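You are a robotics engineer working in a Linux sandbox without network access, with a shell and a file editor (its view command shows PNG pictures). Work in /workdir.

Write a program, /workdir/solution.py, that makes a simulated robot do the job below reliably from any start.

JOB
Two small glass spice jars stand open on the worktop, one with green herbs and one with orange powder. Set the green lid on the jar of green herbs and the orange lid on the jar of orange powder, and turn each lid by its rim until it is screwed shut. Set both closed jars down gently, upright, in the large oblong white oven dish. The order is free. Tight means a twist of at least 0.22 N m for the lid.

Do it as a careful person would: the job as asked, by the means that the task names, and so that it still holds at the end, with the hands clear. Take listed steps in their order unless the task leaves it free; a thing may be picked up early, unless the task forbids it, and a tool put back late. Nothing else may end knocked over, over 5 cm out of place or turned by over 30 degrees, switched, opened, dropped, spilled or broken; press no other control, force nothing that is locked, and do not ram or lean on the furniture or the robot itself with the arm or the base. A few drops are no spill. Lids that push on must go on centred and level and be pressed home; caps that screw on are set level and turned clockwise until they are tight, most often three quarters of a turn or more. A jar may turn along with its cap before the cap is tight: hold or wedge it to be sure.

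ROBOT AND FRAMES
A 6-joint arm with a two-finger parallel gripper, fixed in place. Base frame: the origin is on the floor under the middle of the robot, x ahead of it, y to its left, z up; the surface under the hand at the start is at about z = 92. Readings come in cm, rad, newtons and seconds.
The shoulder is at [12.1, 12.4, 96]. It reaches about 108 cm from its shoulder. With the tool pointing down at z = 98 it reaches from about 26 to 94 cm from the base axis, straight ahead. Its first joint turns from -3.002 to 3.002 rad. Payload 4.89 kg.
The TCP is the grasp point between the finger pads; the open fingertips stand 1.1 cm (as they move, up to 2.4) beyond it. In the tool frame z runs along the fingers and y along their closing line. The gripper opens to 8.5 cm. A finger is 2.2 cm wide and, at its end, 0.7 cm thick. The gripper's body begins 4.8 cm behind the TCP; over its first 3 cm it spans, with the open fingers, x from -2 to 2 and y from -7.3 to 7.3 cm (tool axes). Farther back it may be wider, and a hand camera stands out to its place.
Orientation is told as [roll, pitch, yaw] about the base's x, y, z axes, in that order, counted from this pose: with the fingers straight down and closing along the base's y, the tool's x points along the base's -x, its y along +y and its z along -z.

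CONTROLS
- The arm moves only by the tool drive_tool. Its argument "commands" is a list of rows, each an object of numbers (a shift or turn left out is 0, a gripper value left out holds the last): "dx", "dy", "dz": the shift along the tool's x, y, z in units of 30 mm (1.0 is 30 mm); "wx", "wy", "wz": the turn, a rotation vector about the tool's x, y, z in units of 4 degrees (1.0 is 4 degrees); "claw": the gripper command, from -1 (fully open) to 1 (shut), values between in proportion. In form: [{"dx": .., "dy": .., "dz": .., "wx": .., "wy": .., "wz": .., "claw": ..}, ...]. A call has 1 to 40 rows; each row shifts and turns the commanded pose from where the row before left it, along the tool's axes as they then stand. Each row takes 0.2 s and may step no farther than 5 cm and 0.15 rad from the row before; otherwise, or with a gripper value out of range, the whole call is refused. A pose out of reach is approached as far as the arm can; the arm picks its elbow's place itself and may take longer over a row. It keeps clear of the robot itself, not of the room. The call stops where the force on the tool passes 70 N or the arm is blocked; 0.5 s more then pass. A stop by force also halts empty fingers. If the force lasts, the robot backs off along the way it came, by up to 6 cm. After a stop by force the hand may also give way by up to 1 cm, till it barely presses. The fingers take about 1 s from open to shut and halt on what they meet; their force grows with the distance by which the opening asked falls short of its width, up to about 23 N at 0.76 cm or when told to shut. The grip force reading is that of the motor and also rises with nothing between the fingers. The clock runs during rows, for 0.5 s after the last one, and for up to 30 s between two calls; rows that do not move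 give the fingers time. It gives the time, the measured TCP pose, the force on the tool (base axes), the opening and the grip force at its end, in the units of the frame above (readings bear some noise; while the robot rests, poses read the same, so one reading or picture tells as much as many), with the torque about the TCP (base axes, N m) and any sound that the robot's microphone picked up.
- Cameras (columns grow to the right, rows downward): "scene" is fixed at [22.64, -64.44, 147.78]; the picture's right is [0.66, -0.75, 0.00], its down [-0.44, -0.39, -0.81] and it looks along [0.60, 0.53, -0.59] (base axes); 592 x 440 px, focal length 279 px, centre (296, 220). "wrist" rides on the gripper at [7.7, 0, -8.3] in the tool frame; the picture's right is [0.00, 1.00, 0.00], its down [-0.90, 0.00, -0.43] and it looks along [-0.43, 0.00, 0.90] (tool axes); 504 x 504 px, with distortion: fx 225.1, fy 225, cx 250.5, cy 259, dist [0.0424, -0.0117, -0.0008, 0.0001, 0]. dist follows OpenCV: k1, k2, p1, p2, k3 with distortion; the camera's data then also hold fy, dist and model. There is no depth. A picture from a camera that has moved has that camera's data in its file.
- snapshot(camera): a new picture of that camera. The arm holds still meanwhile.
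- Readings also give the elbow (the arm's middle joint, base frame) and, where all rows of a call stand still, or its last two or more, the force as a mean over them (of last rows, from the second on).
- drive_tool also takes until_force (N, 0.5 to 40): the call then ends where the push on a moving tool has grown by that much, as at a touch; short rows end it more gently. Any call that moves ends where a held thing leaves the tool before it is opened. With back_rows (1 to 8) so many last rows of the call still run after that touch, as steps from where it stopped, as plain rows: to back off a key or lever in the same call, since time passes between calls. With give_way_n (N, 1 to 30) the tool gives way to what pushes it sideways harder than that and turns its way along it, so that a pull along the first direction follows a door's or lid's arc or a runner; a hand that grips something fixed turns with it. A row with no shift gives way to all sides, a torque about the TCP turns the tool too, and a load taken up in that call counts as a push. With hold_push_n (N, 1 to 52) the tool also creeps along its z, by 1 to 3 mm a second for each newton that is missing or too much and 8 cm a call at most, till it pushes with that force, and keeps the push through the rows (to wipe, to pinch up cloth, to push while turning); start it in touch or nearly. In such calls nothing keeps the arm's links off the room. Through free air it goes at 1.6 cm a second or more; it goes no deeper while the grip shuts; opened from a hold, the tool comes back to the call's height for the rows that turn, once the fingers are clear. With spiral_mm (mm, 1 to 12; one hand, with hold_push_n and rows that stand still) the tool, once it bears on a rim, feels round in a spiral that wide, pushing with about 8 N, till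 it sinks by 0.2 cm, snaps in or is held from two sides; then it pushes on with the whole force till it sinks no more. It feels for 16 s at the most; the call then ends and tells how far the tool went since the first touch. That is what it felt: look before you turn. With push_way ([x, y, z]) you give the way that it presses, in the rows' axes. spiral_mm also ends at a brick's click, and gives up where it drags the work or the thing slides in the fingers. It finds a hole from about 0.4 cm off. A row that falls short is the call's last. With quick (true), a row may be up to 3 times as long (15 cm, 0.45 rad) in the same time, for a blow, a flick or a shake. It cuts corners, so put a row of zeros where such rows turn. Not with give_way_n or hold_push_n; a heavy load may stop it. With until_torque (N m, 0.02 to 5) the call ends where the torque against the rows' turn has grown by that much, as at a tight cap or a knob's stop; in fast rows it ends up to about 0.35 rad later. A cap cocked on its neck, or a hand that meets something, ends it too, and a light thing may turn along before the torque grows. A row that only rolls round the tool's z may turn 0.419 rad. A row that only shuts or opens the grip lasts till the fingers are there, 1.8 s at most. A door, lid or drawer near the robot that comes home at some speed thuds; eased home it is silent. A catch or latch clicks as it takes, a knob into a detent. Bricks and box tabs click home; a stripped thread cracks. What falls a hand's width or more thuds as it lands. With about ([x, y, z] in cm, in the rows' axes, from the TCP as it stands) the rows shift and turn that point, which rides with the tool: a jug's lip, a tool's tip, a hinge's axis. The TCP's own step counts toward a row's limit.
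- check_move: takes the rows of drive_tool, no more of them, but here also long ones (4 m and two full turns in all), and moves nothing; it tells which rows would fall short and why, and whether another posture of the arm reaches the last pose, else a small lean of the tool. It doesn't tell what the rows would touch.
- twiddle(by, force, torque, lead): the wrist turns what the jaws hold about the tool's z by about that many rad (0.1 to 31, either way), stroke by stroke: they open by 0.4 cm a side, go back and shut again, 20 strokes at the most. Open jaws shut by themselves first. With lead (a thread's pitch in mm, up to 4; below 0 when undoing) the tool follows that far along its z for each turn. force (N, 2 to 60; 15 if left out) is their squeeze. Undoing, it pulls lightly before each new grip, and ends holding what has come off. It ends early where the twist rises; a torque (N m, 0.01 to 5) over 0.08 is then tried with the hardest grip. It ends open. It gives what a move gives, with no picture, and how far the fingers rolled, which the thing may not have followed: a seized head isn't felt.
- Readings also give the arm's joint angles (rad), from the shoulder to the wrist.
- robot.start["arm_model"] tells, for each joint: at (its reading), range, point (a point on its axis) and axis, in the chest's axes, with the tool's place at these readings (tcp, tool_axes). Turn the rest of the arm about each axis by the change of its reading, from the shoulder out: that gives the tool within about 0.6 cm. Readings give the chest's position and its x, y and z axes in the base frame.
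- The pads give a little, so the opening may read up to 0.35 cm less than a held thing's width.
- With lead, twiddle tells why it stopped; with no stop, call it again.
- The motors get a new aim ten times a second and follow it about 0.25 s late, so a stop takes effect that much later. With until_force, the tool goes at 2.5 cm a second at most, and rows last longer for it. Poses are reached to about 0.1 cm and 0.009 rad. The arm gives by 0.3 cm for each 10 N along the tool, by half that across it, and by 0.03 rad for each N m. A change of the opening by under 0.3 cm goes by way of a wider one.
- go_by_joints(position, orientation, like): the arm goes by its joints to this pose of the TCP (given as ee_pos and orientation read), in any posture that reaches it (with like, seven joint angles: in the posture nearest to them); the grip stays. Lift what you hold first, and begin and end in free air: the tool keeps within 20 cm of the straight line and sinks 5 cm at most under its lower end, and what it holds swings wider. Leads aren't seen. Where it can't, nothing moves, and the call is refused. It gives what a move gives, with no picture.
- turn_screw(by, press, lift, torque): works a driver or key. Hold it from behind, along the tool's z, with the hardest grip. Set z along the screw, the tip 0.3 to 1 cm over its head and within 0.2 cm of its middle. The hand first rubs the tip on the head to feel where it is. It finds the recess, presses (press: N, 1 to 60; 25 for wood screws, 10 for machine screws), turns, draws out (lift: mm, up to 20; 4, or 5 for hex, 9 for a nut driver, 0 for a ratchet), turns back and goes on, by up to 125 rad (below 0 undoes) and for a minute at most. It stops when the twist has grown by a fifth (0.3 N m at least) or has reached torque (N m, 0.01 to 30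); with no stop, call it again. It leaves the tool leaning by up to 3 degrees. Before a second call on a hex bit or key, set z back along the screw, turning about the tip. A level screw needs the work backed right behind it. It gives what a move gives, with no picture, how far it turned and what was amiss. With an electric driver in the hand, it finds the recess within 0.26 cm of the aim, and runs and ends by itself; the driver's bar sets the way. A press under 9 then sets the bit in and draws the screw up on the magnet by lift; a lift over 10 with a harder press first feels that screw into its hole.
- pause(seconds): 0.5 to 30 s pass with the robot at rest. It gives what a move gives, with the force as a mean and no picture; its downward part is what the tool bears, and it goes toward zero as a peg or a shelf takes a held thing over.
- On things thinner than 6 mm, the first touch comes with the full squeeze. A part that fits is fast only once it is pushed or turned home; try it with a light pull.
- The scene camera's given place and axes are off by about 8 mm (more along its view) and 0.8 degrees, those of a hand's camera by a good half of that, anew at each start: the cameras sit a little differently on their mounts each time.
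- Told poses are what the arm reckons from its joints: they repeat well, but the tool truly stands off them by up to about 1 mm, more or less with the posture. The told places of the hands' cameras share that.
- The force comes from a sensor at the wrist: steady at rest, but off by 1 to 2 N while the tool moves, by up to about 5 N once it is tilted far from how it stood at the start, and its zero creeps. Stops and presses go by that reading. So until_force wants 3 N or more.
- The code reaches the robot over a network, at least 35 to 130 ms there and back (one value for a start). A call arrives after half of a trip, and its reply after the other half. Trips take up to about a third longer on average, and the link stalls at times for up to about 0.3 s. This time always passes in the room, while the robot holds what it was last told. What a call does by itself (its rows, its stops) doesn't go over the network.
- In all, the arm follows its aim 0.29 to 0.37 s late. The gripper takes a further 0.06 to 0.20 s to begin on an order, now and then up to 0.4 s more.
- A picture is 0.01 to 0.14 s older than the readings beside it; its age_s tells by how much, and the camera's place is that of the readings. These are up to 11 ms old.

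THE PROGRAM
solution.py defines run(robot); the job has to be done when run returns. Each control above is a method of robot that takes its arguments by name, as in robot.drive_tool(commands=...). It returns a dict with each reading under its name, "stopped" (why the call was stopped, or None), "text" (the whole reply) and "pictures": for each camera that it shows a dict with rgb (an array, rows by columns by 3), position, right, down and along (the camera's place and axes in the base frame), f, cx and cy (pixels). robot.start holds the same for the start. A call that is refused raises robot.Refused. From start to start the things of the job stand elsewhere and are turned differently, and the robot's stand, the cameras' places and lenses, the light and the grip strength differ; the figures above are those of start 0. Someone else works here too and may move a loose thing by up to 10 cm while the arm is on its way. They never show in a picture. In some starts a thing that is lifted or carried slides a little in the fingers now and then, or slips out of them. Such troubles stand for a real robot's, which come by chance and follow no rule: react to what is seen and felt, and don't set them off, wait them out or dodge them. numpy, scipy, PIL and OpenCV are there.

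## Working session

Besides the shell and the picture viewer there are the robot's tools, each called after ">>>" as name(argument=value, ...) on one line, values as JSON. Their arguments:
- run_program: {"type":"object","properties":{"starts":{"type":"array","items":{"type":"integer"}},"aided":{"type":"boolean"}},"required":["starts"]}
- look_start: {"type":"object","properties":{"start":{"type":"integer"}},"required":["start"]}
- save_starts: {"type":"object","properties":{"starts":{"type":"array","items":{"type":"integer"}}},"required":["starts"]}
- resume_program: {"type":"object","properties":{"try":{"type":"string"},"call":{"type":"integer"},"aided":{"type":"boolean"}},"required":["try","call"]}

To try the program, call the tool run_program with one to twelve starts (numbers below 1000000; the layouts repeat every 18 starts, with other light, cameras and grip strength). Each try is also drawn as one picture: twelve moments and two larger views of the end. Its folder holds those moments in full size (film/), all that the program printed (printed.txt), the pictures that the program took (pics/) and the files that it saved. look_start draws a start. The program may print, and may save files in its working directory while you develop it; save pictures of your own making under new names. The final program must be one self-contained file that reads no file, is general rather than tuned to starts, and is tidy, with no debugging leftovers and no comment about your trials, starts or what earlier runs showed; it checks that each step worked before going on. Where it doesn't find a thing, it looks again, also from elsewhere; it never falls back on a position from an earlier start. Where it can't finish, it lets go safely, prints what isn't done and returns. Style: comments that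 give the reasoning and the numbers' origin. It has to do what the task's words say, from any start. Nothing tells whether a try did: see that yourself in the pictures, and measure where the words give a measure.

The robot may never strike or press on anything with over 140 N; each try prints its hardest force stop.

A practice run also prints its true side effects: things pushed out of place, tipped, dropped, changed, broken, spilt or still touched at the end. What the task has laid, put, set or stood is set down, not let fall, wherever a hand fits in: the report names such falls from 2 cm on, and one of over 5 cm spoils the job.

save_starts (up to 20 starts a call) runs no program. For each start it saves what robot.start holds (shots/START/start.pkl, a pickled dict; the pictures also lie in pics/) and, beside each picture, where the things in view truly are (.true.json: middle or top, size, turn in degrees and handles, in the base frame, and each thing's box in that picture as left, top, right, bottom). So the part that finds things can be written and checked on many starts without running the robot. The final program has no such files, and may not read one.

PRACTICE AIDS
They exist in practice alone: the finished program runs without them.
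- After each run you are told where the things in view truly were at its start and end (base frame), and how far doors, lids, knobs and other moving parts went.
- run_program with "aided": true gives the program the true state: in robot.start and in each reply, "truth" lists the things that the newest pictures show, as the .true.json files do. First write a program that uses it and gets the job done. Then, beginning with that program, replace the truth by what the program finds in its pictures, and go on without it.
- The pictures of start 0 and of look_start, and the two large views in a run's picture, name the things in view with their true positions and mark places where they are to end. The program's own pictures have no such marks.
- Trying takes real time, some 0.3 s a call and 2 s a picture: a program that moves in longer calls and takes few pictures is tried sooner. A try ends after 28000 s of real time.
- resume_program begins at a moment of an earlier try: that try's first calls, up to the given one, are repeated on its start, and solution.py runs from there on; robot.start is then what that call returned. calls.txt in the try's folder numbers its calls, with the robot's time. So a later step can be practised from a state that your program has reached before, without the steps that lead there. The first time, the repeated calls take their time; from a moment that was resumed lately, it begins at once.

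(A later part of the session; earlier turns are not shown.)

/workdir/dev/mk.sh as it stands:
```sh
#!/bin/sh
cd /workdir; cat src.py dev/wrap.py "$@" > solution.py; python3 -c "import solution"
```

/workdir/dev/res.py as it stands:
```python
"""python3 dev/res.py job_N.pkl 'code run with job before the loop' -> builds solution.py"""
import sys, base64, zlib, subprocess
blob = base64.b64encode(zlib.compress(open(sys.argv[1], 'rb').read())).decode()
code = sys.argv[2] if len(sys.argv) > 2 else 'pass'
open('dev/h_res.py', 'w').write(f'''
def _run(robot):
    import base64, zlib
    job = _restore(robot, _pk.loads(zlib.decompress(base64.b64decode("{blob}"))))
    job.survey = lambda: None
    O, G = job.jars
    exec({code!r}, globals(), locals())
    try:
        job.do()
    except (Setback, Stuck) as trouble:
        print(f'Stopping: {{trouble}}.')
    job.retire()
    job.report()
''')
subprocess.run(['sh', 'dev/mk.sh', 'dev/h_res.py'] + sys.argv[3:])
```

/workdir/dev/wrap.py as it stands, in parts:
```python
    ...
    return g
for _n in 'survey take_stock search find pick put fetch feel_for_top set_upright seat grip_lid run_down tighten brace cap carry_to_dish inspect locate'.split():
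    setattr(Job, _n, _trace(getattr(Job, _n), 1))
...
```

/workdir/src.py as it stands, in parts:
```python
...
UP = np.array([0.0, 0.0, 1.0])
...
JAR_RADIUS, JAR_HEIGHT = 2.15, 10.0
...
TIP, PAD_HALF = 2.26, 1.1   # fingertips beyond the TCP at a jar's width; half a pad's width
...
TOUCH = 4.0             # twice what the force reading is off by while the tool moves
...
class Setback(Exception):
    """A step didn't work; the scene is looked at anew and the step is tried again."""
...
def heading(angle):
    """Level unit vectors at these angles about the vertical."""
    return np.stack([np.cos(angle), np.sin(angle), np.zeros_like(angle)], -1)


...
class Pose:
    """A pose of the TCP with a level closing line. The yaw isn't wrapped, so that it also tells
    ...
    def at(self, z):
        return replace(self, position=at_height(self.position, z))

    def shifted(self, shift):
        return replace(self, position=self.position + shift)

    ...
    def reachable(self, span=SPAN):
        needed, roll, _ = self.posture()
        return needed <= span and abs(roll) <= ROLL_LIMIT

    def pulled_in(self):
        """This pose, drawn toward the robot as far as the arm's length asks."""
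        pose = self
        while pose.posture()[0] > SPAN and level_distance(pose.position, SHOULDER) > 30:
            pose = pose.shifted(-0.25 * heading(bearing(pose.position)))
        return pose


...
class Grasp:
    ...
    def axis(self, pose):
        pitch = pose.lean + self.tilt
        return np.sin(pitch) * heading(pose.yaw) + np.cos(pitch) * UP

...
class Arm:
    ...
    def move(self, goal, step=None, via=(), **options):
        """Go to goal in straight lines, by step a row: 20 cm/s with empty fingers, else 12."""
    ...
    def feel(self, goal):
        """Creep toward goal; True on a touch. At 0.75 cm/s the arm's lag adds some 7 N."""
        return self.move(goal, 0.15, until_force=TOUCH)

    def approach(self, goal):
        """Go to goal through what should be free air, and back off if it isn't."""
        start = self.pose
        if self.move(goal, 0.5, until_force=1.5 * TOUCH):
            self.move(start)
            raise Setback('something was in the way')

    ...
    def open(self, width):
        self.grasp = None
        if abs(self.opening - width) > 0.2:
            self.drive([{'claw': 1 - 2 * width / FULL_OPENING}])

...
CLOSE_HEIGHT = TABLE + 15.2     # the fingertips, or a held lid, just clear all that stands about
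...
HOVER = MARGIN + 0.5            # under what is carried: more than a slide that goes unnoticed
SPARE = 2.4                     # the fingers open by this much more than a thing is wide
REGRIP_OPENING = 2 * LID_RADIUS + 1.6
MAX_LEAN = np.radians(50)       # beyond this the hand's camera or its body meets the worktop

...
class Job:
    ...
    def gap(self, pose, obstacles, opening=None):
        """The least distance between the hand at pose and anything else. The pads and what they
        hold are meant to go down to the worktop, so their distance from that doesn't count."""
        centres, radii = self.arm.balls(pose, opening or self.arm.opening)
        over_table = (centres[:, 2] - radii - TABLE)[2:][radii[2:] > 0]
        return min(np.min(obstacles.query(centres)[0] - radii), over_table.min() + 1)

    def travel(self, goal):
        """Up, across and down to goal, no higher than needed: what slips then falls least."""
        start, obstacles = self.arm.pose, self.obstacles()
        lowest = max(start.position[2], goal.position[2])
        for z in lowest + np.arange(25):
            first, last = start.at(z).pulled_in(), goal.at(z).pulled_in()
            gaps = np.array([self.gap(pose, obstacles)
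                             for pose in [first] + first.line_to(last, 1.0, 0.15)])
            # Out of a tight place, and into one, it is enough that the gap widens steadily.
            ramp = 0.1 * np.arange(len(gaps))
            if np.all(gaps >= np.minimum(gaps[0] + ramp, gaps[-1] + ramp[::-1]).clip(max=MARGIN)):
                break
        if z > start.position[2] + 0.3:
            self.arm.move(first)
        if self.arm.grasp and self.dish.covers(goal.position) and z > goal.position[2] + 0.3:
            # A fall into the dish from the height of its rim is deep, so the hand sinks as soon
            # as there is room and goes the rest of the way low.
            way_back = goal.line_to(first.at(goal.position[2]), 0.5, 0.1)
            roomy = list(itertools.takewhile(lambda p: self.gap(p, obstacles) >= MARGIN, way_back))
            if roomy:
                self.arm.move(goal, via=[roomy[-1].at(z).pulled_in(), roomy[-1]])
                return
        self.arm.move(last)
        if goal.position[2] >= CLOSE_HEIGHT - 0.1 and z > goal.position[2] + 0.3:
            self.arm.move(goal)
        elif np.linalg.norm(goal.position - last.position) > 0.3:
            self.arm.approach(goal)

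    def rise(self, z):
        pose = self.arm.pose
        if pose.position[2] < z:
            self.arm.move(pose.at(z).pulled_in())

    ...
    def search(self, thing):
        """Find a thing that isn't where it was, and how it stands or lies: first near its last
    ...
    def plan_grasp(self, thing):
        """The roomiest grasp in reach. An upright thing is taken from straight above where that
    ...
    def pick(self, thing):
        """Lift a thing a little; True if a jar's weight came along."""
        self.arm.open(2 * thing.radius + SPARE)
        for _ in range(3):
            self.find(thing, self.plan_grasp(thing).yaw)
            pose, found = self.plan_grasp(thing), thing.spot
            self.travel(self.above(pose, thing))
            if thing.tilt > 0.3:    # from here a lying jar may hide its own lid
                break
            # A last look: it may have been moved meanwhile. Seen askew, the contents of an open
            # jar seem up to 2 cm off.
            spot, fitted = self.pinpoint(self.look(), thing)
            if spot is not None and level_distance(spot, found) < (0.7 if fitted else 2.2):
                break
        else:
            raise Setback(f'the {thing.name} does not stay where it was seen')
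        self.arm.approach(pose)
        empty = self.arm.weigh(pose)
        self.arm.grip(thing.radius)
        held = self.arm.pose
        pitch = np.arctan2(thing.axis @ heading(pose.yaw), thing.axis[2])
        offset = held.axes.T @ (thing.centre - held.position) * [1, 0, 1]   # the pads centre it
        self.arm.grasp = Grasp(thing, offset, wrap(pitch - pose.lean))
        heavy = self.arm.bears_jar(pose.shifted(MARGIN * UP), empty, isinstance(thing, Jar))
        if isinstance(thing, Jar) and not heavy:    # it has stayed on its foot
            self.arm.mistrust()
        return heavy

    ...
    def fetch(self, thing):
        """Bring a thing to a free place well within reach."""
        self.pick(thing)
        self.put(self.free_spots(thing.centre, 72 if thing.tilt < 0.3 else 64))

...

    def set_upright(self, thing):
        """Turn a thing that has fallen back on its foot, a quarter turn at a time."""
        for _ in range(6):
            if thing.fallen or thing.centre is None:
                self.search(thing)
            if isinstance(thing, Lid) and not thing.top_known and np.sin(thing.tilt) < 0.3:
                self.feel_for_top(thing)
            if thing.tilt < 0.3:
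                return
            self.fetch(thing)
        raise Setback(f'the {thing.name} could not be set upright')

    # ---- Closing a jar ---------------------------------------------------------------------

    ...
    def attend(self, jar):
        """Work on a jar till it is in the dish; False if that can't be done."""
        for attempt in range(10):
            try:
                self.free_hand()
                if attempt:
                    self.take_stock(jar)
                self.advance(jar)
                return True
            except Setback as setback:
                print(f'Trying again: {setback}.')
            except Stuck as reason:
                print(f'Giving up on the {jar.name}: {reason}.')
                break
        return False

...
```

```bash
cd /workdir && awk '/#470 /,/#530 /' runs/083_start57/log.txt | cut -c1-200
```

```text
    #470 2 t 776.7 51.91 -39.06 99.13 o -0.006 0.002 -1.532 F 0.2 -0.4 -0.2 M 0.06 0.02 0.02 op 6.67 0.1 j6 0.604  s 52.0 -39.2 97.0 -169.0 0 l 52.0 -39.2 101.5 -28.0 0
    #471 4 t 778.2 51.91 -39.06 99.13 o -0.006 0.002 -1.531 F 0.1 -0.2 0.4 M 0.04 -0.01 0.02 op 6.67 0.0 j6 0.604  s 52.0 -39.2 97.0 -169.0 0 l 52.0 -39.2 101.5 -28.0 0
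   = weigh  -> -0.13
   #472 1 t 780.4 51.91 -39.05 99.15 o -0.006 0.002 -1.532 F 0.2 -0.1 0.4 M 0.04 0.01 0.01 op 4.22 26.4 j6 0.604  s 51.9 -39.2 97.0 -169.0 0 l 51.9 -39.2 101.5 -28.0 0
     #473 3 t 781.6 51.92 -39.01 101.66 o 0.003 0.0 -1.522 F -0.1 -0.4 -1.6 M 0.07 -0.03 0.0 op 4.22 26.8 j6 0.592  s 51.9 -39.1 99.5 -169.0 1 l 51.9 -39.1 104.0 -27.0 1
     #474 2 t 782.8 51.83 -39.02 101.17 o 0.003 0.0 -1.532 F 0.2 -0.3 -1.3 M 0.05 0.02 0.0 op 4.22 26.2 j6 0.6  s 51.8 -39.1 99.0 -169.0 1 l 51.8 -39.1 103.5 -28.0 1
     #475 4 t 784.3 51.86 -39.02 101.14 o 0.003 0.0 -1.531 F 0.4 -0.3 -1.2 M 0.05 0.04 0.02 op 4.22 26.6 j6 0.6  s 51.9 -39.1 99.0 -169.0 1 l 51.8 -39.1 103.4 -28.0 1
    = weigh 1 -> 1.23
   = bears_jar -0.13 True -> True
  < pick True
  = plan_put a15 -> P([ 56.55 -53.04  99.75] y-0.99 l0.00)
  #476 3 t 785.9 51.84 -39.0 107.61 o -0.005 0.002 -1.531 F 0.3 -0.5 -1.5 M 0.09 0.02 0.0 op 4.22 26.1 j6 0.604  s 51.8 -39.1 105.5 -169.0 0 l 51.8 -39.1 109.9 -28.0 0
  #477 1 t 786.8 51.94 -38.99 107.68 o 0.003 0.0 -1.531 F 0.2 -0.2 -1.8 M 0.04 0.02 0.0 op 4.22 26.7 j6 0.602  s 52.0 -39.1 105.5 -169.0 1 l 51.9 -39.1 110.0 -28.0 1
  #478 snap 48
  = fit_lid [V] green lid [ 51.94 -38.96 110.03] [0. 0. 1.] a2 -> [[ 51.86 -38.87 110.03],[0. 0. 1.],0.78]
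    rim [ 0.92 36.  ]
  > put a15
   = plan_put a15 -> P([ 56.66 -53.08  99.75] y-0.99 l0.00)
   #479 10 t 789.9 56.87 -53.69 104.9 o 0.019 -0.038 -1.002 F 8.0 -14.5 48.2 M -0.01 -0.46 -0.12 op 2.31 26.1 j6 0.002  s 56.1 -51.4 97.5 -131.0 39 l 57.1 -53.9 101.0 18.0 38
 PRINT Trying again: the jar of green herbs has slid in the fingers.
 STATE 479
 #480 1 t 790.8 56.69 -53.43 105.24 o -0.021 -0.014 -0.99 F 1.4 -5.9 17.2 M -0.01 -0.08 0.0 op 0.0 17.0 j6 0.003  s 55.9 -51.4 97.5 -132.0 39 l 56.8 -54.1 101.0 17.0 39
 PRINT Trying again: the jar of green herbs slipped out of the fingers.
 STATE 480
 #481 1 t 792.1 56.71 -53.18 106.07 o -0.003 -0.005 -0.99 F -0.2 -0.4 -0.1 M 0.06 -0.03 0.01 op 0.0 16.7 j6 -0.002 STOP1: held thing left s 57.0 -54.6 94.8 -161.0 90
 PRINT Trying again: the arm was stopped: stopped in row 1: the held thing left the tool; the commanded pose is now the measured one.
 STATE 481
 #482 1 t 793.0 56.73 -53.16 107.21 o -0.005 -0.005 -0.99 F -0.1 -0.1 -0.2 M 0.03 -0.02 0.01 op 0.0 16.6 j6 0.0  s 57.0 -54.6 94.8 -161.0 90
 #483 1 t 795.1 56.73 -53.16 107.21 o -0.005 -0.005 -0.99 F 0.0 0.2 -0.1 M -0.02 0.0 0.01 op 6.73 0.0 j6 0.0  s 57.0 -54.6 94.8 -161.0 90
 > take_stock <jar of green herbs [ 56.52 -53.31  99.29] ax[-0.01  0.01  1.  ]>
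  > search <jar of green herbs [ 56.52 -53.31  99.29] ax[-0.01  0.01  1.  ]>
   #484 3 t 796.6 56.74 -53.13 118.0 o 0.004 -0.009 -0.99 F 0.1 -0.1 -0.5 M 0.01 -0.01 0.01 op 6.73 0.1 j6 -0.003  s 57.0 -54.6 94.8 -161.0 90
   #485 18 t 800.9 56.55 -53.44 117.99 o -0.005 -0.005 -3.096 F 0.1 -0.3 0.1 M 0.05 0.0 0.0 op 6.73 0.1 j6 2.101  s 57.0 -54.6 94.8 -161.0 90
   #486 snap 49
     rim [ 0.92 74.  ]
   #487 18 t 805.3 56.47 -53.22 118.0 o 0.003 -0.007 -0.995 F -0.1 -0.4 0.2 M 0.07 -0.03 0.01 op 6.73 0.1 j6 -0.002  s 57.0 -54.6 94.8 -161.0 90
   #488 snap 50
     rim [ 0.95 84.  ]
   #489 18 t 809.8 56.56 -53.34 117.95 o 0.004 0.002 1.109 F 0.1 0.5 -0.4 M -0.05 0.0 0.0 op 6.73 0.0 j6 -2.101  s 57.0 -54.6 94.8 -161.0 90
   #490 snap 51
     rim [ 0.94 84.  ]
   > locate [V49,V50,V51] <jar of green herbs [ 56.52 -53.31  99.29] ax[-0.01  0.01  1.  ]>
    = fit_lid [V49,V50,V51] green lid [ 58.42 -58.89  94.88] [0. 0. 1.] a3 0.50 -> [[ 58.33 -58.51  94.58],[-0.08 -0.03  1.  ],1.07]
    = fit_lid [V49,V50,V51] green lid [ 58.33 -58.51  94.58] [ 0.32 -0.95  0.  ] a3 -> [[ 58.4  -58.76  94.54],[ 0.32 -0.95  0.  ],0.68]
   < locate True
 > set_upright <jar of green herbs [ 57.04 -54.68  94.75] ax[ 0.32 -0.95  0.  ]>
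  > fetch <jar of green herbs [ 57.04 -54.68  94.75] ax[ 0.32 -0.95  0.  ]>
   > pick <jar of green herbs [ 57.04 -54.68  94.75] ax[ 0.32 -0.95  0.  ]>
    = plan_grasp <jar of green herbs [ 57.04 -54.68  94.75] ax[ 0.32 -0.95  0.  ]> -> P([ 57.23 -55.25  96.05] y1.89 l0.00)
    > find <jar of green herbs [ 57.04 -54.68  94.75] ax[ 0.32 -0.95  0.  ]> 1.89
     #491 7 t 812.5 55.98 -51.82 118.0 o -0.002 0.0 1.896 F 0.0 -0.6 -0.1 M 0.1 -0.02 0.0 op 6.73 0.1 j6 -2.887  s 57.0 -54.6 94.8 -161.0 90
     #492 3 t 813.8 55.98 -51.8 107.28 o -0.002 0.0 1.896 F 0.2 -0.6 -0.2 M 0.09 0.02 0.01 op 6.73 0.1 j6 -2.885  s 57.0 -54.6 94.8 -161.0 90
     #493 snap 52
       rim [ 0.94 58.  ]
      = fit_lid [V52] green lid [ 58.45 -58.72  94.75] [ 0.32 -0.95  0.  ] a2 -> [[ 58.4  -58.71  94.75],[ 0.32 -0.95  0.  ],0.55]
     = pinpoint V52 <jar of green herbs [ 57.04 -54.68  94.75] ax[ 0.32 -0.95  0.  ]> -> [[ 58.4  -58.71  94.75],True]
    = plan_grasp <jar of green herbs [ 57.04 -54.63  94.75] ax[ 0.32 -0.95  0.  ]> -> P([ 57.23 -55.2   96.05] y1.89 l0.00)
    #494 1 t 814.9 57.2 -55.14 107.17 o 0.0 -0.002 1.887 F 0.5 -0.4 0.3 M 0.06 0.06 0.01 op 6.73 0.0 j6 -2.889  s 57.0 -54.6 94.8 -161.0 90
    #495 14 until_f=6.00 t 818.5 57.25 -55.25 100.32 o -0.002 0.0 1.895 F 0.1 -0.3 0.1 M 0.06 -0.01 0.01 op 6.73 0.0 j6 -2.897  s 57.0 -54.6 94.8 -161.0 90
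    #496 9 until_f=6.00 t 821.0 57.23 -55.23 96.08 o -0.002 0.0 1.895 F -0.3 -0.3 0.3 M 0.07 -0.06 0.02 op 6.73 0.1 j6 -2.897  s 57.0 -54.6 94.8 -161.0 90
     #497 1 t 821.9 57.25 -55.17 96.65 o 0.007 -0.003 1.895 F 0.1 -0.9 -0.3 M 0.13 0.0 0.01 op 6.73 0.0 j6 -2.894  s 57.0 -54.6 94.8 -161.0 90
     #498 3 t 823.2 57.19 -55.17 96.03 o -0.002 0.0 1.895 F -0.2 -0.2 0.3 M 0.03 -0.04 0.01 op 6.73 0.0 j6 -2.897  s 57.0 -54.6 94.8 -161.0 90
     #499 4 t 824.7 57.19 -55.18 96.03 o -0.002 0.0 1.895 F -0.3 -0.3 0.3 M 0.05 -0.05 0.01 op 6.73 0.0 j6 -2.897  s 57.0 -54.6 94.8 -161.0 90
     #500 1 t 825.6 57.18 -55.24 96.67 o -0.002 0.0 1.895 F 0.3 -0.2 -0.4 M 0.04 0.03 0.0 op 6.73 0.2 j6 -2.897  s 57.0 -54.6 94.8 -161.0 90
     #501 3 t 826.9 57.31 -55.2 96.07 o 0.002 0.005 1.889 F 0.0 -0.3 0.1 M 0.05 -0.01 0.01 op 6.73 0.0 j6 -2.889  s 57.0 -54.6 94.8 -161.0 90
     #502 4 t 828.5 57.31 -55.21 96.08 o 0.0 0.005 1.889 F 0.0 -0.1 -0.1 M 0.03 -0.03 0.01 op 6.73 0.1 j6 -2.889  s 57.0 -54.6 94.8 -161.0 90
     #503 1 t 829.4 57.2 -55.14 96.63 o 0.005 -0.003 1.889 F 0.3 -0.3 -0.4 M 0.06 0.02 0.0 op 6.73 0.0 j6 -2.889  s 57.0 -54.6 94.8 -161.0 90
     #504 2 t 830.5 57.22 -55.22 96.03 o -0.002 -0.002 1.897 F -0.3 -0.1 -0.4 M 0.02 -0.07 0.01 op 6.73 0.1 j6 -2.899  s 57.0 -54.6 94.8 -161.0 90
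     #505 4 t 832.0 57.22 -55.22 96.03 o -0.002 -0.002 1.897 F 0.0 -0.4 -0.1 M 0.06 -0.02 0.01 op 6.73 0.1 j6 -2.899  s 57.0 -54.6 94.8 -161.0 90
    = weigh  -> -0.00
    #506 1 t 834.1 57.22 -55.23 96.04 o -0.002 -0.002 1.897 F 0.0 -0.4 -0.1 M 0.06 -0.01 0.01 op 4.22 26.5 j6 -2.899  s 57.0 -54.6 94.7 -161.0 90
      #507 3 t 835.7 57.23 -55.15 98.68 o -0.002 0.005 1.897 F 1.2 0.5 1.4 M -0.03 0.07 0.03 op 2.57 1.6 j6 -2.899  s 57.1 -54.8 94.7 -161.0 90
 PRINT Trying again: the jar of green herbs has slid in the fingers.
 STATE 507
 #508 1 t 836.8 57.24 -55.11 99.96 o 0.002 0.005 1.897 F 0.1 -0.4 -0.2 M 0.07 0.0 0.02 op 0.0 22.0 j6 -2.897 STOP1: held thing left
 PRINT Trying again: the jar of green herbs slipped out of the fingers.
 STATE 508
 #509 2 t 837.9 57.24 -55.19 107.27 o 0.0 0.007 1.897 F 0.0 0.0 -0.2 M 0.01 -0.02 -0.01 op 0.0 21.4 j6 -2.897 
 #510 1 t 839.6 57.24 -55.19 107.29 o 0.0 0.007 1.897 F 0.2 -0.2 -0.3 M 0.05 0.0 0.0 op 6.73 0.1 j6 -2.897 
 > take_stock <jar of green herbs [ 57.04 -54.53  94.67] ax[ 0.32 -0.95  0.  ]>
  > search <jar of green herbs [ 57.04 -54.53  94.67] ax[ 0.32 -0.95  0.  ]>
   #511 3 t 840.9 57.27 -55.1 117.99 o 0.0 0.009 1.897 F -0.5 -0.4 -0.4 M 0.09 -0.08 0.0 op 6.73 0.1 j6 -2.897 
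   #512 7 t 843.0 57.08 -54.56 117.99 o 0.0 -0.002 1.103 F 0.1 -0.4 -0.2 M 0.06 -0.01 0.01 op 6.73 0.0 j6 -2.103 
   #513 snap 53
     rim [ 0.94 84.  ]
   #514 18 t 847.5 57.05 -54.57 118.04 o -0.003 -0.002 -0.998 F -0.1 -0.2 0.0 M 0.04 -0.03 0.0 op 6.73 0.0 j6 0.0 
   #515 snap 54
     rim [ 0.95 81.  ]
   #516 18 t 851.9 57.06 -54.54 117.99 o -0.007 0.003 -3.096 F -0.3 -0.6 0.0 M 0.09 -0.05 0.01 op 6.73 0.0 j6 2.094 
   #517 snap 55
     rim [ 0.9 80. ]
   > locate [V53,V54,V55] <jar of green herbs [ 57.04 -54.53  94.67] ax[ 0.32 -0.95  0.  ]>
    = fit_lid [V53,V54,V55] green lid [ 63.15 -57.54  94.86] [0. 0. 1.] a3 0.50 -> [[ 63.14 -57.28  94.55],[-0.07  0.12  0.99],1.55]
    = fit_lid [V53,V54,V55] green lid [ 63.14 -57.28  94.55] [ 0.34 -0.94  0.  ] a3 -> [[ 63.17 -57.39  94.6 ],[ 0.34 -0.94  0.  ],0.59]
   < locate True
 > set_upright <jar of green herbs [ 61.72 -53.34  94.75] ax[ 0.34 -0.94  0.  ]>
  > fetch <jar of green herbs [ 61.72 -53.34  94.75] ax[ 0.34 -0.94  0.  ]>
   > pick <jar of green herbs [ 61.72 -53.34  94.75] ax[ 0.34 -0.94  0.  ]>
    = plan_grasp <jar of green herbs [ 61.72 -53.34  94.75] ax[ 0.34 -0.94  0.  ]> -> P([ 61.81 -53.59  96.01] y-1.23 l-0.26)
    > find <jar of green herbs [ 61.72 -53.34  94.75] ax[ 0.34 -0.94  0.  ]> -1.23
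     #518 8 t 854.8 55.77 -59.49 118.0 o 0.001 -0.004 -2.154 F -0.2 -0.1 0.3 M 0.04 -0.04 0.01 op 6.73 0.0 j6 1.107 
     #519 4 t 856.3 59.21 -63.57 107.15 o -0.002 -0.002 -2.154 F 0.5 -0.1 0.1 M 0.0 0.07 0.02 op 6.73 0.1 j6 1.119 
     #520 snap 56
       rim [ 0.95 24.  ]
      = fit_lid [V56] green lid [ 63.17 -57.39  94.75] [ 0.34 -0.94  0.  ] a2 -> [[ 63.19 -57.29  94.75],[ 0.34 -0.94  0.  ],0.82]
     = pinpoint V56 <jar of green herbs [ 61.72 -53.34  94.75] ax[ 0.34 -0.94  0.  ]> -> [[ 63.19 -57.29  94.75],True]
    = plan_grasp <jar of green herbs [ 61.74 -53.24  94.75] ax[ 0.34 -0.94  0.  ]> -> P([ 61.95 -53.81  96.05] y-1.23 l0.00)
    #521 8 t 858.9 61.96 -53.85 107.24 o -0.002 0.0 -1.223 F 0.1 -0.6 0.3 M 0.1 0.0 0.01 op 6.73 0.0 j6 0.284  s 61.9 -53.2 94.8 -162.0 90
    #522 14 until_f=6.00 t 862.4 61.97 -53.79 100.35 o 0.0 0.002 -1.225 F 0.3 -0.2 -0.1 M 0.04 0.02 0.0 op 6.73 0.1 j6 0.286  s 61.9 -53.2 94.8 -162.0 90
    #523 9 until_f=6.00 t 863.9 61.94 -53.84 99.54 o 0.005 -0.002 -1.225 F -0.7 -0.2 1.5 M 0.01 -0.04 0.0 op 6.73 0.0 j6 0.284 STOP5: force on tool c s 61.9 -53.2 94.8 -162.0 90
    #524 1 t 864.8 61.97 -53.72 100.31 o 0.0 0.007 -1.232 F 0.4 -0.5 -0.2 M 0.06 0.03 0.01 op 6.73 0.1 j6 0.293  s 61.9 -53.2 94.8 -162.0 90
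 PRINT Trying again: something was in the way.
 STATE 524
 #525 2 t 865.9 61.96 -53.71 107.18 o 0.002 0.002 -1.232 F 0.2 -0.4 -0.5 M 0.06 0.02 -0.01 op 6.73 0.1 j6 0.293  s 61.9 -53.2 94.8 -162.0 90
 > take_stock <jar of green herbs [ 61.74 -53.24  94.75] ax[ 0.34 -0.94  0.  ]>
  > search <jar of green herbs [ 61.74 -53.24  94.75] ax[ 0.34 -0.94  0.  ]>
   #526 3 t 867.5 62.08 -53.78 118.05 o -0.004 0.007 -1.232 F 0.2 0.0 -0.3 M 0.0 0.01 0.0 op 6.73 0.0 j6 0.293  s 61.9 -53.2 94.8 -162.0 90
   #527 16 t 871.4 61.71 -53.27 118.06 o 0.004 0.002 -3.035 F 0.2 -0.5 -0.2 M 0.06 0.02 0.01 op 6.73 0.1 j6 2.098  s 61.9 -53.2 94.8 -162.0 90
   #528 snap 57
     rim [ 0.91 75.38]
   #529 18 t 875.8 61.81 -53.2 118.02 o 0.002 -0.002 -0.939 F 0.2 -0.1 -0.2 M 0.02 0.02 0.01 op 6.73 0.1 j6 0.002  s 61.9 -53.2 94.8 -162.0 90
   #530 snap 58
```

```bash
cd /workdir && awk '/STATE 96/,/#136 /' runs/083_start108/log.txt | cut -c1-190 | grep -v "^ *#1[01][0-9] .*l0\|weigh" | tail -62; tail -30 runs/083_start57/printed.txt; tail -5 runs/083_start57/calls.txt
```

```text
 STATE 96
 #97 1 t 178.9 75.27 -2.31 102.5 o -0.007 -0.005 0.536 F 0.3 0.3 0.1 M -0.05 0.04 0.0 op 3.88 11.3 j6 -0.763  s 75.3 -2.3 97.0 -136.0 0 l 75.3 -2.3 101.5 -13.0 0
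 #98 4 hold_pu=22.82 t 180.4 75.33 -2.28 101.9 o 0.0 0.0 0.529 F -1.1 1.0 12.7 M -0.09 0.01 0.03 op 3.88 11.3 j6 -0.756  s 75.3 -2.3 97.0 -136.0 0 l 75.3 -2.3 101.5 -13.0 0
 #99 4 hold_pu=2.00 t 181.9 75.35 -2.28 101.92 o 0.002 0.003 0.527 F 0.0 0.7 2.6 M -0.11 -0.11 0.01 op 3.88 10.7 j6 -0.756  s 75.3 -2.3 97.0 -136.0 0 l 75.3 -2.3 101.5 -13.0 0
 #100 1 t 183.2 75.31 -2.27 101.78 o 0.002 0.003 0.527 F -0.2 0.4 0.0 M -0.07 -0.04 0.01 op 5.52 0.1 j6 -0.756  s 75.3 -2.3 97.0 -136.0 0 l 75.3 -2.3 101.5 -13.0 0
 #101 1 t 184.3 75.31 -2.27 101.78 o 0.002 0.003 0.527 F -0.2 0.8 -0.2 M -0.13 -0.04 0.0 op 6.73 0.0 j6 -0.756  s 75.3 -2.3 97.0 -136.0 0 l 75.3 -2.3 101.5 -13.0 0
 #102 2 t 185.4 75.3 -2.29 107.21 o 0.002 0.003 0.527 F 0.3 0.6 -1.4 M -0.1 0.03 -0.02 op 6.73 0.1 j6 -0.756  s 75.3 -2.3 97.0 -136.0 0 l 75.3 -2.3 101.5 -13.0 0
 > brace <jar of orange powder [75.25 -2.31 97.2 ] ax[0. 0. 1.]>
  > carry_to_dish <jar of orange powder [75.25 -2.31 97.2 ] ax[0. 0. 1.]> <function Job.brace.<locals>.<lambda> at 0x7f62293cfd80>
   > pick <jar of orange powder [75.25 -2.31 97.2 ] ax[0. 0. 1.]>
    = plan_grasp <jar of orange powder [75.25 -2.31 97.2 ] ax[0. 0. 1.]> -> P([75.25 -2.31 99.1 ] y0.57 l0.00)
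    > find <jar of orange powder [75.25 -2.31 97.2 ] ax[0. 0. 1.]> 0.57
     #103 2 t 187.0 81.64 2.41 107.19 o -0.002 0.004 0.574 F 0.1 0.7 0.0 M -0.1 -0.01 0.0 op 6.73 0.0 j6 -0.719 
     #104 snap 14
      = fit_lid [V14] orange lid [ 75.25  -2.22 101.5 ] [0. 0. 1.] a2 -> [[ 75.34  -2.16 101.5 ],[0. 0. 1.],0.20]
     = pinpoint V14 <jar of orange powder [75.25 -2.31 97.2 ] ax[0. 0. 1.]> -> [[ 75.34  -2.16 101.5 ],True]
    = plan_grasp <jar of orange powder [75.34 -2.16 97.2 ] ax[0. 0. 1.]> -> P([75.34 -2.16 99.1 ] y0.58 l0.00)
    #105 2 t 188.4 75.3 -2.16 107.2 o 0.0 -0.003 0.574 F 0.6 0.9 -0.8 M -0.13 0.12 0.0 op 6.67 0.1 j6 -0.801  s 75.3 -2.3 97.0 -136.0 0 l 75.3 -2.3 101.5 -13.0 0
    #106 3 until_f=6.00 t 189.7 75.42 -2.17 105.82 o 0.0 -0.002 0.574 F -0.1 0.2 -0.5 M -0.02 -0.02 0.0 op 6.73 0.2 j6 -0.801  s 75.3 -2.3 97.0 -136.0 0 l 75.3 -2.3 101.5 -13.0 0
    #107 snap 15
     = fit_lid [V15] orange lid [ 74.17  -2.94 101.5 ] [0. 0. 1.] a2 -> [[ 75.1   -2.37 101.5 ],[0. 0. 1.],0.90]
    = pinpoint V15 <jar of orange powder [74.14 -3.08 97.2 ] ax[0. 0. 1.]> -> [[ 75.1   -2.37 101.5 ],True]
    #108 14 until_f=6.00 t 193.5 75.3 -2.22 99.14 o 0.0 -0.003 0.574 F 0.3 0.1 -0.4 M -0.01 0.02 0.01 op 6.67 0.1 j6 -0.803  s 75.3 -2.3 97.0 -136.0 0 l 75.3 -2.3 101.5 -13.0 0
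     #109 1 t 194.4 75.31 -2.24 99.72 o 0.003 0.005 0.583 F 0.2 0.3 -0.9 M -0.06 0.02 -0.02 op 6.73 0.1 j6 -0.81  s 75.3 -2.3 97.0 -136.0 0 l 75.3 -2.3 101.5 -13.0 0
     #110 3 t 195.7 75.36 -2.15 99.05 o -0.005 0.0 0.575 F 0.1 0.7 -0.8 M -0.09 0.01 -0.01 op 6.73 0.1 j6 -0.799  s 75.3 -2.3 97.0 -136.0 0 l 75.3 -2.3 101.5 -13.0 0
     #111 4 t 197.2 75.36 -2.15 99.06 o -0.005 0.0 0.575 F 0.1 0.2 -0.7 M -0.03 0.0 0.0 op 6.73 0.0 j6 -0.799  s 75.3 -2.3 97.0 -136.0 0 l 75.3 -2.3 101.5 -13.0 0
     #112 1 t 198.1 75.34 -2.13 99.75 o -0.005 0.0 0.575 F 0.1 0.8 -0.8 M -0.11 0.02 -0.02 op 6.73 0.2 j6 -0.799  s 75.3 -2.3 97.0 -136.0 0 l 75.3 -2.3 101.5 -13.0 0
     #113 3 t 199.4 75.31 -2.15 99.01 o 0.005 0.005 0.574 F 0.8 0.9 0.1 M -0.13 0.1 0.02 op 6.67 0.2 j6 -0.801  s 75.3 -2.3 97.0 -136.0 0 l 75.3 -2.3 101.5 -13.0 0
     #114 4 t 200.9 75.31 -2.16 99.03 o 0.005 0.005 0.574 F 0.3 0.6 0.1 M -0.09 0.02 0.01 op 6.73 0.1 j6 -0.801  s 75.3 -2.3 97.0 -136.0 0 l 75.3 -2.3 101.5 -13.0 0
     #115 1 t 201.8 75.41 -2.13 99.68 o 0.002 -0.004 0.574 F -0.2 0.7 -1.0 M -0.11 -0.04 -0.01 op 6.73 0.0 j6 -0.801  s 75.3 -2.3 97.0 -136.0 0 l 75.3 -2.3 101.5 -13.0 0
     #116 2 t 202.9 75.29 -2.25 99.1 o 0.002 -0.004 0.574 F 0.0 1.2 0.7 M -0.17 0.01 0.01 op 6.67 0.1 j6 -0.803  s 75.3 -2.3 97.0 -136.0 0 l 75.3 -2.3 101.5 -13.0 0
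     #117 4 t 204.4 75.29 -2.25 99.11 o 0.002 -0.004 0.574 F 0.1 1.0 0.2 M -0.14 0.02 0.0 op 6.73 0.0 j6 -0.803  s 75.3 -2.3 97.0 -136.0 0 l 75.3 -2.3 101.5 -13.0 0
    #118 1 t 206.6 75.29 -2.25 99.12 o -0.002 -0.002 0.579 F 0.0 0.5 0.0 M -0.08 -0.01 0.0 op 4.25 20.5 j6 -0.806  s 75.3 -2.3 97.0 -136.0 0 l 75.3 -2.3 101.5 -13.0 0
      #119 3 t 207.9 75.35 -2.13 101.69 o -0.004 -0.002 0.579 F 0.3 0.2 -2.1 M -0.02 0.04 -0.01 op 4.25 20.9 j6 -0.805  s 75.3 -2.2 99.6 -136.0 0 l 75.3 -2.2 104.0 -13.0 0
      #120 2 t 209.0 75.36 -2.14 101.12 o 0.0 0.007 0.572 F 0.0 0.1 -1.3 M -0.01 -0.01 0.01 op 4.25 20.6 j6 -0.796  s 75.3 -2.2 99.0 -137.0 0 l 75.4 -2.2 103.5 -14.0 0
      #121 4 t 210.5 75.36 -2.14 101.13 o 0.0 0.007 0.571 F -0.1 0.0 -1.3 M 0.0 -0.03 0.01 op 4.25 21.3 j6 -0.796  s 75.3 -2.2 99.0 -137.0 0 l 75.4 -2.2 103.5 -14.0 0
    = bears_jar 0.05 True -> True
   < pick True
 PRINT Trying again: there is no place in reach for the jar of orange powder.
 STATE 121
 #122 1 t 211.5 75.34 -2.15 103.08 o 0.0 0.007 0.571 F 0.6 1.0 -2.3 M -0.15 0.08 0.0 op 4.25 20.9 j6 -0.796  s 75.3 -2.2 101.0 -137.0 1 l 75.3 -2.2 105.4 -14.0 1
 > put a16
  = plan_put a16 -> P([76.2  -2.24 99.12] y0.56 l0.00)
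  #123 1 t 212.8 76.24 -2.25 103.1 o 0.005 -0.005 0.562 F -0.3 0.8 -1.3 M -0.13 -0.05 0.0 op 4.25 20.7 j6 -0.789  s 76.2 -2.3 101.0 -137.0 0 l 76.2 -2.3 105.4 -14.0 0
  #124 3 until_f=6.00 t 214.1 76.18 -2.26 101.63 o -0.003 -0.001 0.562 F 0.1 -0.1 -1.8 M 0.01 0.0 0.03 op 4.25 20.3 j6 -0.787  s 76.1 -2.3 99.5 -137.0 0 l 76.1 -2.3 104.0 -14.0 0
  #125 40 until_f=4.00 t 218.6 76.2 -2.27 99.13 o 0.0 0.005 0.562 F 0.1 0.2 0.7 M -0.05 0.0 0.01 op 4.25 20.2 j6 -0.785 STOP20: force on tool  s 76.2 -2.3 97.0 -137.0 0 l 76.2 -2.3 101.5 -14
  #126 34 until_f=4.00 t 219.8 76.2 -2.27 99.13 o 0.0 0.005 0.562 F 0.8 0.8 0.7 M -0.13 0.04 0.0 op 4.25 21.1 j6 -0.785 STOP3: force on tool c s 76.2 -2.3 97.0 -137.0 0 l 76.2 -2.3 101.5 -14
  #127 1 t 221.1 76.2 -2.27 99.13 o 0.0 0.005 0.562 F 1.1 0.9 -0.1 M -0.14 0.15 0.01 op 6.67 0.2 j6 -0.785  s 76.1 -2.3 97.0 -137.0 0 l 76.1 -2.3 101.5 -14.0 0
  #128 5 t 222.8 76.14 -2.27 105.83 o 0.005 0.0 0.562 F 0.1 0.4 -1.1 M -0.06 0.0 -0.01 op 6.67 0.0 j6 -0.789  s 76.1 -2.3 97.0 -137.0 0 l 76.1 -2.3 101.5 -14.0 0
 #129 1 t 223.8 76.12 -2.27 107.19 o -0.005 -0.004 0.562 F 0.7 0.7 -1.0 M -0.1 0.1 -0.01 op 6.67 0.1 j6 -0.787  s 76.1 -2.3 97.0 -137.0 0 l 76.1 -2.3 101.5 -14.0 0
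 > take_stock <jar of orange powder [74.99 -3.03 97.2 ] ax[0. 0. 1.]>
  > search <jar of orange powder [74.99 -3.03 97.2 ] ax[0. 0. 1.]>
   #130 3 t 225.1 76.14 -2.27 117.97 o 0.003 -0.007 0.562 F 0.5 0.4 -1.0 M -0.06 0.07 0.0 op 6.67 0.1 j6 -0.789  s 76.1 -2.3 97.0 -137.0 0 l 76.1 -2.3 101.5 -14.0 0
   #131 11 t 228.0 75.04 -3.04 118.03 o 0.004 -0.002 1.868 F 0.4 -0.1 -0.2 M 0.01 0.06 0.0 op 6.67 0.2 j6 -2.107  s 76.1 -2.3 97.0 -137.0 0 l 76.1 -2.3 101.5 -14.0 0
   #132 snap 16
   #133 18 t 232.4 75.0 -3.06 118.04 o -0.005 0.002 -0.235 F 0.6 0.6 -0.6 M -0.09 0.07 0.0 op 6.67 0.0 j6 -0.002  s 76.1 -2.3 97.0 -137.0 0 l 76.1 -2.3 101.5 -14.0 0
   #134 snap 17
     rim [ 0.6 25. ]
   #135 18 t 236.8 75.02 -3.06 118.04 o 0.002 -0.003 -2.34 F 0.4 0.1 -0.7 M -0.02 0.06 0.01 op 6.67 0.0 j6 2.103  s 76.1 -2.3 97.0 -137.0 0 l 76.1 -2.3 101.5 -14.0 0
   #136 snap 18
[o 258 True G27]
Trying again: the jar of orange powder slipped out of the fingers.
Trying again: the jar of orange powder has slid in the fingers.
[o 261 True G27]
[o 261 True G26]
[g 258 True G27]
[g 262 True G27]
Trying again: the jar of green herbs has slid in the fingers.
Trying again: the jar of green herbs slipped out of the fingers.
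Trying again: the arm was stopped: stopped in row 1: the held thing left the tool; the commanded pose is now the measured one.
Trying again: the jar of green herbs has slid in the fingers.
Trying again: the jar of green herbs slipped out of the fingers.
Trying again: something was in the way.
Trying again: something was in the way.
Trying again: something was in the way.
Trying again: something was in the way.
Trying again: something was in the way.
The jar of orange powder is done.
The jar of green herbs is NOT DONE: it does not stand in the dish.
590 983.7 s drive_tool
591 983.7 s snapshot
592 988.1 s drive_tool
593 988.1 s snapshot
594 989.8 s drive_tool
```

```bash
cd /workdir && python3 - <<'EOF'
s = open('src.py').read()
def rep(a, b):
    global s
    assert s.count(a) == 1, (s.count(a), a)
    s = s.replace(a, b)
rep('''            raise Setback(f'the {thing.name} does not stay where it was seen')
        self.arm.approach(pose)
''', '''            raise Setback(f'the {thing.name} does not stay where it was seen')
        thing.centre = found - thing.mark * thing.axis      # the look from above is the truer one
        self.arm.approach(pose)
''')
rep('''                self.arm.move(goal, via=[roomy[-1].at(z).pulled_in(), roomy[-1]])
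                return
''', '''                self.arm.move(roomy[-1].at(z).pulled_in())
                self.arm.approach(goal, via=[roomy[-1]])
                return
''')
rep('''    def approach(self, goal):
        """Go to goal through what should be free air, and back off if it isn't."""
        start = self.pose
        if self.move(goal, 0.5, until_force=1.5 * TOUCH):
''', '''    def approach(self, goal, via=()):
        """Go to goal through what should be free air, and back off if it isn't."""
        start = self.pose
        if self.move(goal, 0.5, via, until_force=1.5 * TOUCH):
''')
rep('''    def set_upright(self, thing):
''', '''    def roll_aside(self, jar):
        """Roll a lying jar off what leaves no room for a finger beside it, by drawing the
        fingertips across its top. False if there is room, or none to be gained."""
        obstacles = self.obstacles([jar])
        if self.gap(self.plan_grasp(jar), obstacles, 2 * JAR_RADIUS + SPARE) > 0:
            return False
        across = np.arctan2(jar.axis[1], jar.axis[0]) + np.pi * np.arange(-2.5, 3)
        room = obstacles.query(jar.centre + 2 * heading(across))[0]
        away, top = heading(across[room.argmax()]), jar.centre + (JAR_RADIUS + TIP) * UP
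        # The pads begin as far over on the wall's side as they fit.
        starts = [(lead, Pose(top - lead * away, yaw)) for lead in (0.8, 0.4, 0.0, -0.4, -0.8)
                  for yaw in across]
        starts = [(lead, pose) for lead, pose in starts if pose.at(CLOSE_HEIGHT).reachable()]
        if not starts or room.max() < obstacles.query(jar.centre)[0] + 0.5:
            return False
        lead, pose = max(starts, key=lambda start: min(self.gap(start[1], obstacles, ROLLING), 0.2))
        self.arm.open(ROLLING)
        self.travel(pose.shifted(HOVER * UP))
        self.arm.feel(pose.shifted(-1.0 * UP))
        # The jar goes half as far as the pads, and is left just behind them. The arm gives 0.2 cm
        # for a push of 7 N.
        pressed = self.arm.pose.shifted(-0.2 * UP)
        self.arm.move(pressed.shifted(2 * (lead + PAD_HALF + 0.4) * away), 0.3, via=[pressed])
        self.rise(CLOSE_HEIGHT)
        return True

    def set_upright(self, thing):
''')
rep('''                return
            self.fetch(thing)
        raise Setback(f'the {thing.name} could not be set upright')
''', '''                return
            for _ in range(4 if isinstance(thing, Jar) and abs(thing.axis[2]) < 0.1 else 0):
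                if not self.roll_aside(thing):
                    break
                self.search(thing)
            self.fetch(thing)
        raise Setback(f'the {thing.name} could not be set upright')
''')
rep('''MAX_LEAN = ''', '''ROLLING = 2.5                   # an opening at which both fingertips bear on a lying jar
MAX_LEAN = ''')
rep('for attempt in range(10):', 'for attempt in range(15):')
open('src.py', 'w').write(s)
EOF
sed -i "s/fetch feel_for_top/fetch roll_aside feel_for_top/" dev/wrap.py
python3 dev/res.py runs/083_start108/job_273.pkl 'job.jars = [O]'
```

```text
(no output)
```

```bash
cd /workdir && python3 dev/res.py runs/083_start108/job_273.pkl 'job.do = lambda: job.attend(O)'
```

```text
(no output)
```

>>> resume_program(try="083_start108", call=273, aided=true)

```text
start 108: the program crashed; ended at 471 s after 0 calls; force stops 0; side effects: spice jar tipped; picture: runs/084_start108/film.png
truly, at the start (base frame, cm): spice jar middle [81.4, -14.1, 97.0], turned -74.0 degrees; spice jar middle [75.0, -2.4, 97.0], turned -159.0 degrees; oven dish middle [64.3, -43.6, 95.0], turned 147.0 degrees
truly, at the end (base frame, cm): spice jar middle [81.4, -14.1, 97.0], turned -74.0 degrees; spice jar middle [66.3, -28.4, 94.2], turned -121.0 degrees; oven dish middle [63.6, -44.2, 95.0], turned 148.0 degrees; lid middle [62.4, -26.1, 94.2], turned 59.0 degrees; lid middle [91.9, -9.9, 92.9], turned -45.0 degrees; sweet pepper tuna can lid middle [92.4, -60.7, 100.2], turned -51.0 degrees; measuring jug middle [105.5, -33.2, 98.3], turned -51.0 degrees; ring-pull sweet pepper tuna can middle [92.4, -60.7, 98.4], turned -51.0 degrees; ring-pull hot pepper tuna can middle [92.4, -60.7, 94.1], turned -47.0 degrees;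 unsalted corn tuna can lid middle [98.8, -64.9, 95.9], turned -49.0 degrees; ring-pull unsalted corn tuna can middle [98.8, -64.9, 94.1], turned -49.0 degrees; grey bowl middle [108.4, -54.7, 94.8], turned -45.0 degrees
Traceback (most recent call last):
  File "solution.py", line 1595, in run
    try: _run(_Robot(robot))
         ~~~~^^^^^^^^^^^^^^^
  File "solution.py", line 1638, in _run
    job.do()
    ~~~~~~^^
  File "<string>", line 1, in <lambda>
NameError: name 'job' is not defined. Did you mean: 'Job'?
```

```bash
cd /workdir && python3 dev/res.py runs/083_start108/job_273.pkl 'job.do = lambda job=job, O=O: job.attend(O)'
```

```text
(no output)
```

>>> resume_program(try="083_start108", call=273, aided=true)

```text
start 108: the program ran to its end; ended at 655 s after 90 calls; force stops 0; side effects: none; picture: runs/085_start108/film.png
truly, at the start (base frame, cm): spice jar middle [81.4, -14.1, 97.0], turned -74.0 degrees; spice jar middle [75.0, -2.4, 97.0], turned -159.0 degrees; oven dish middle [64.3, -43.6, 95.0], turned 147.0 degrees
truly, at the end (base frame, cm): spice jar middle [81.4, -14.1, 97.0], turned -74.0 degrees; spice jar middle [67.8, -46.9, 97.6], turned 58.0 degrees; oven dish middle [63.6, -44.2, 95.0], turned 148.0 degrees; lid middle [67.8, -46.9, 102.1], turned 180.0 degrees; sweet pepper tuna can ring pull middle [91.6, -60.4, 100.4], turned to -0.0 degrees (shut 0.0, open 95.0); sweet pepper tuna can lid middle [92.4, -60.7, 100.2], turned -51.0 degrees; ring-pull sweet pepper tuna can middle [92.4, -60.7, 98.4], turned -51.0 degrees; ring-pull hot pepper tuna can middle [92.4, -60.7, 94.1], turned -47.0 degrees; unsalted corn tuna can lid middle [98.8, -64.9, 95.9], turned -49.0 degrees; ring-pull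 unsalted corn tuna can middle [98.8, -64.9, 94.1], turned -49.0 degrees
truly, parts that move: sweet pepper tuna can ring pull turns from 0 (shut) to 95 (open) degrees: -0 at the start, -0 to -0 on the way, -0 at the end
The jar of orange powder is done.
The jar of green herbs is NOT DONE: its lid is not screwed on; its lid was not felt to take 0.22 N m; it does not stand in the dish.
```

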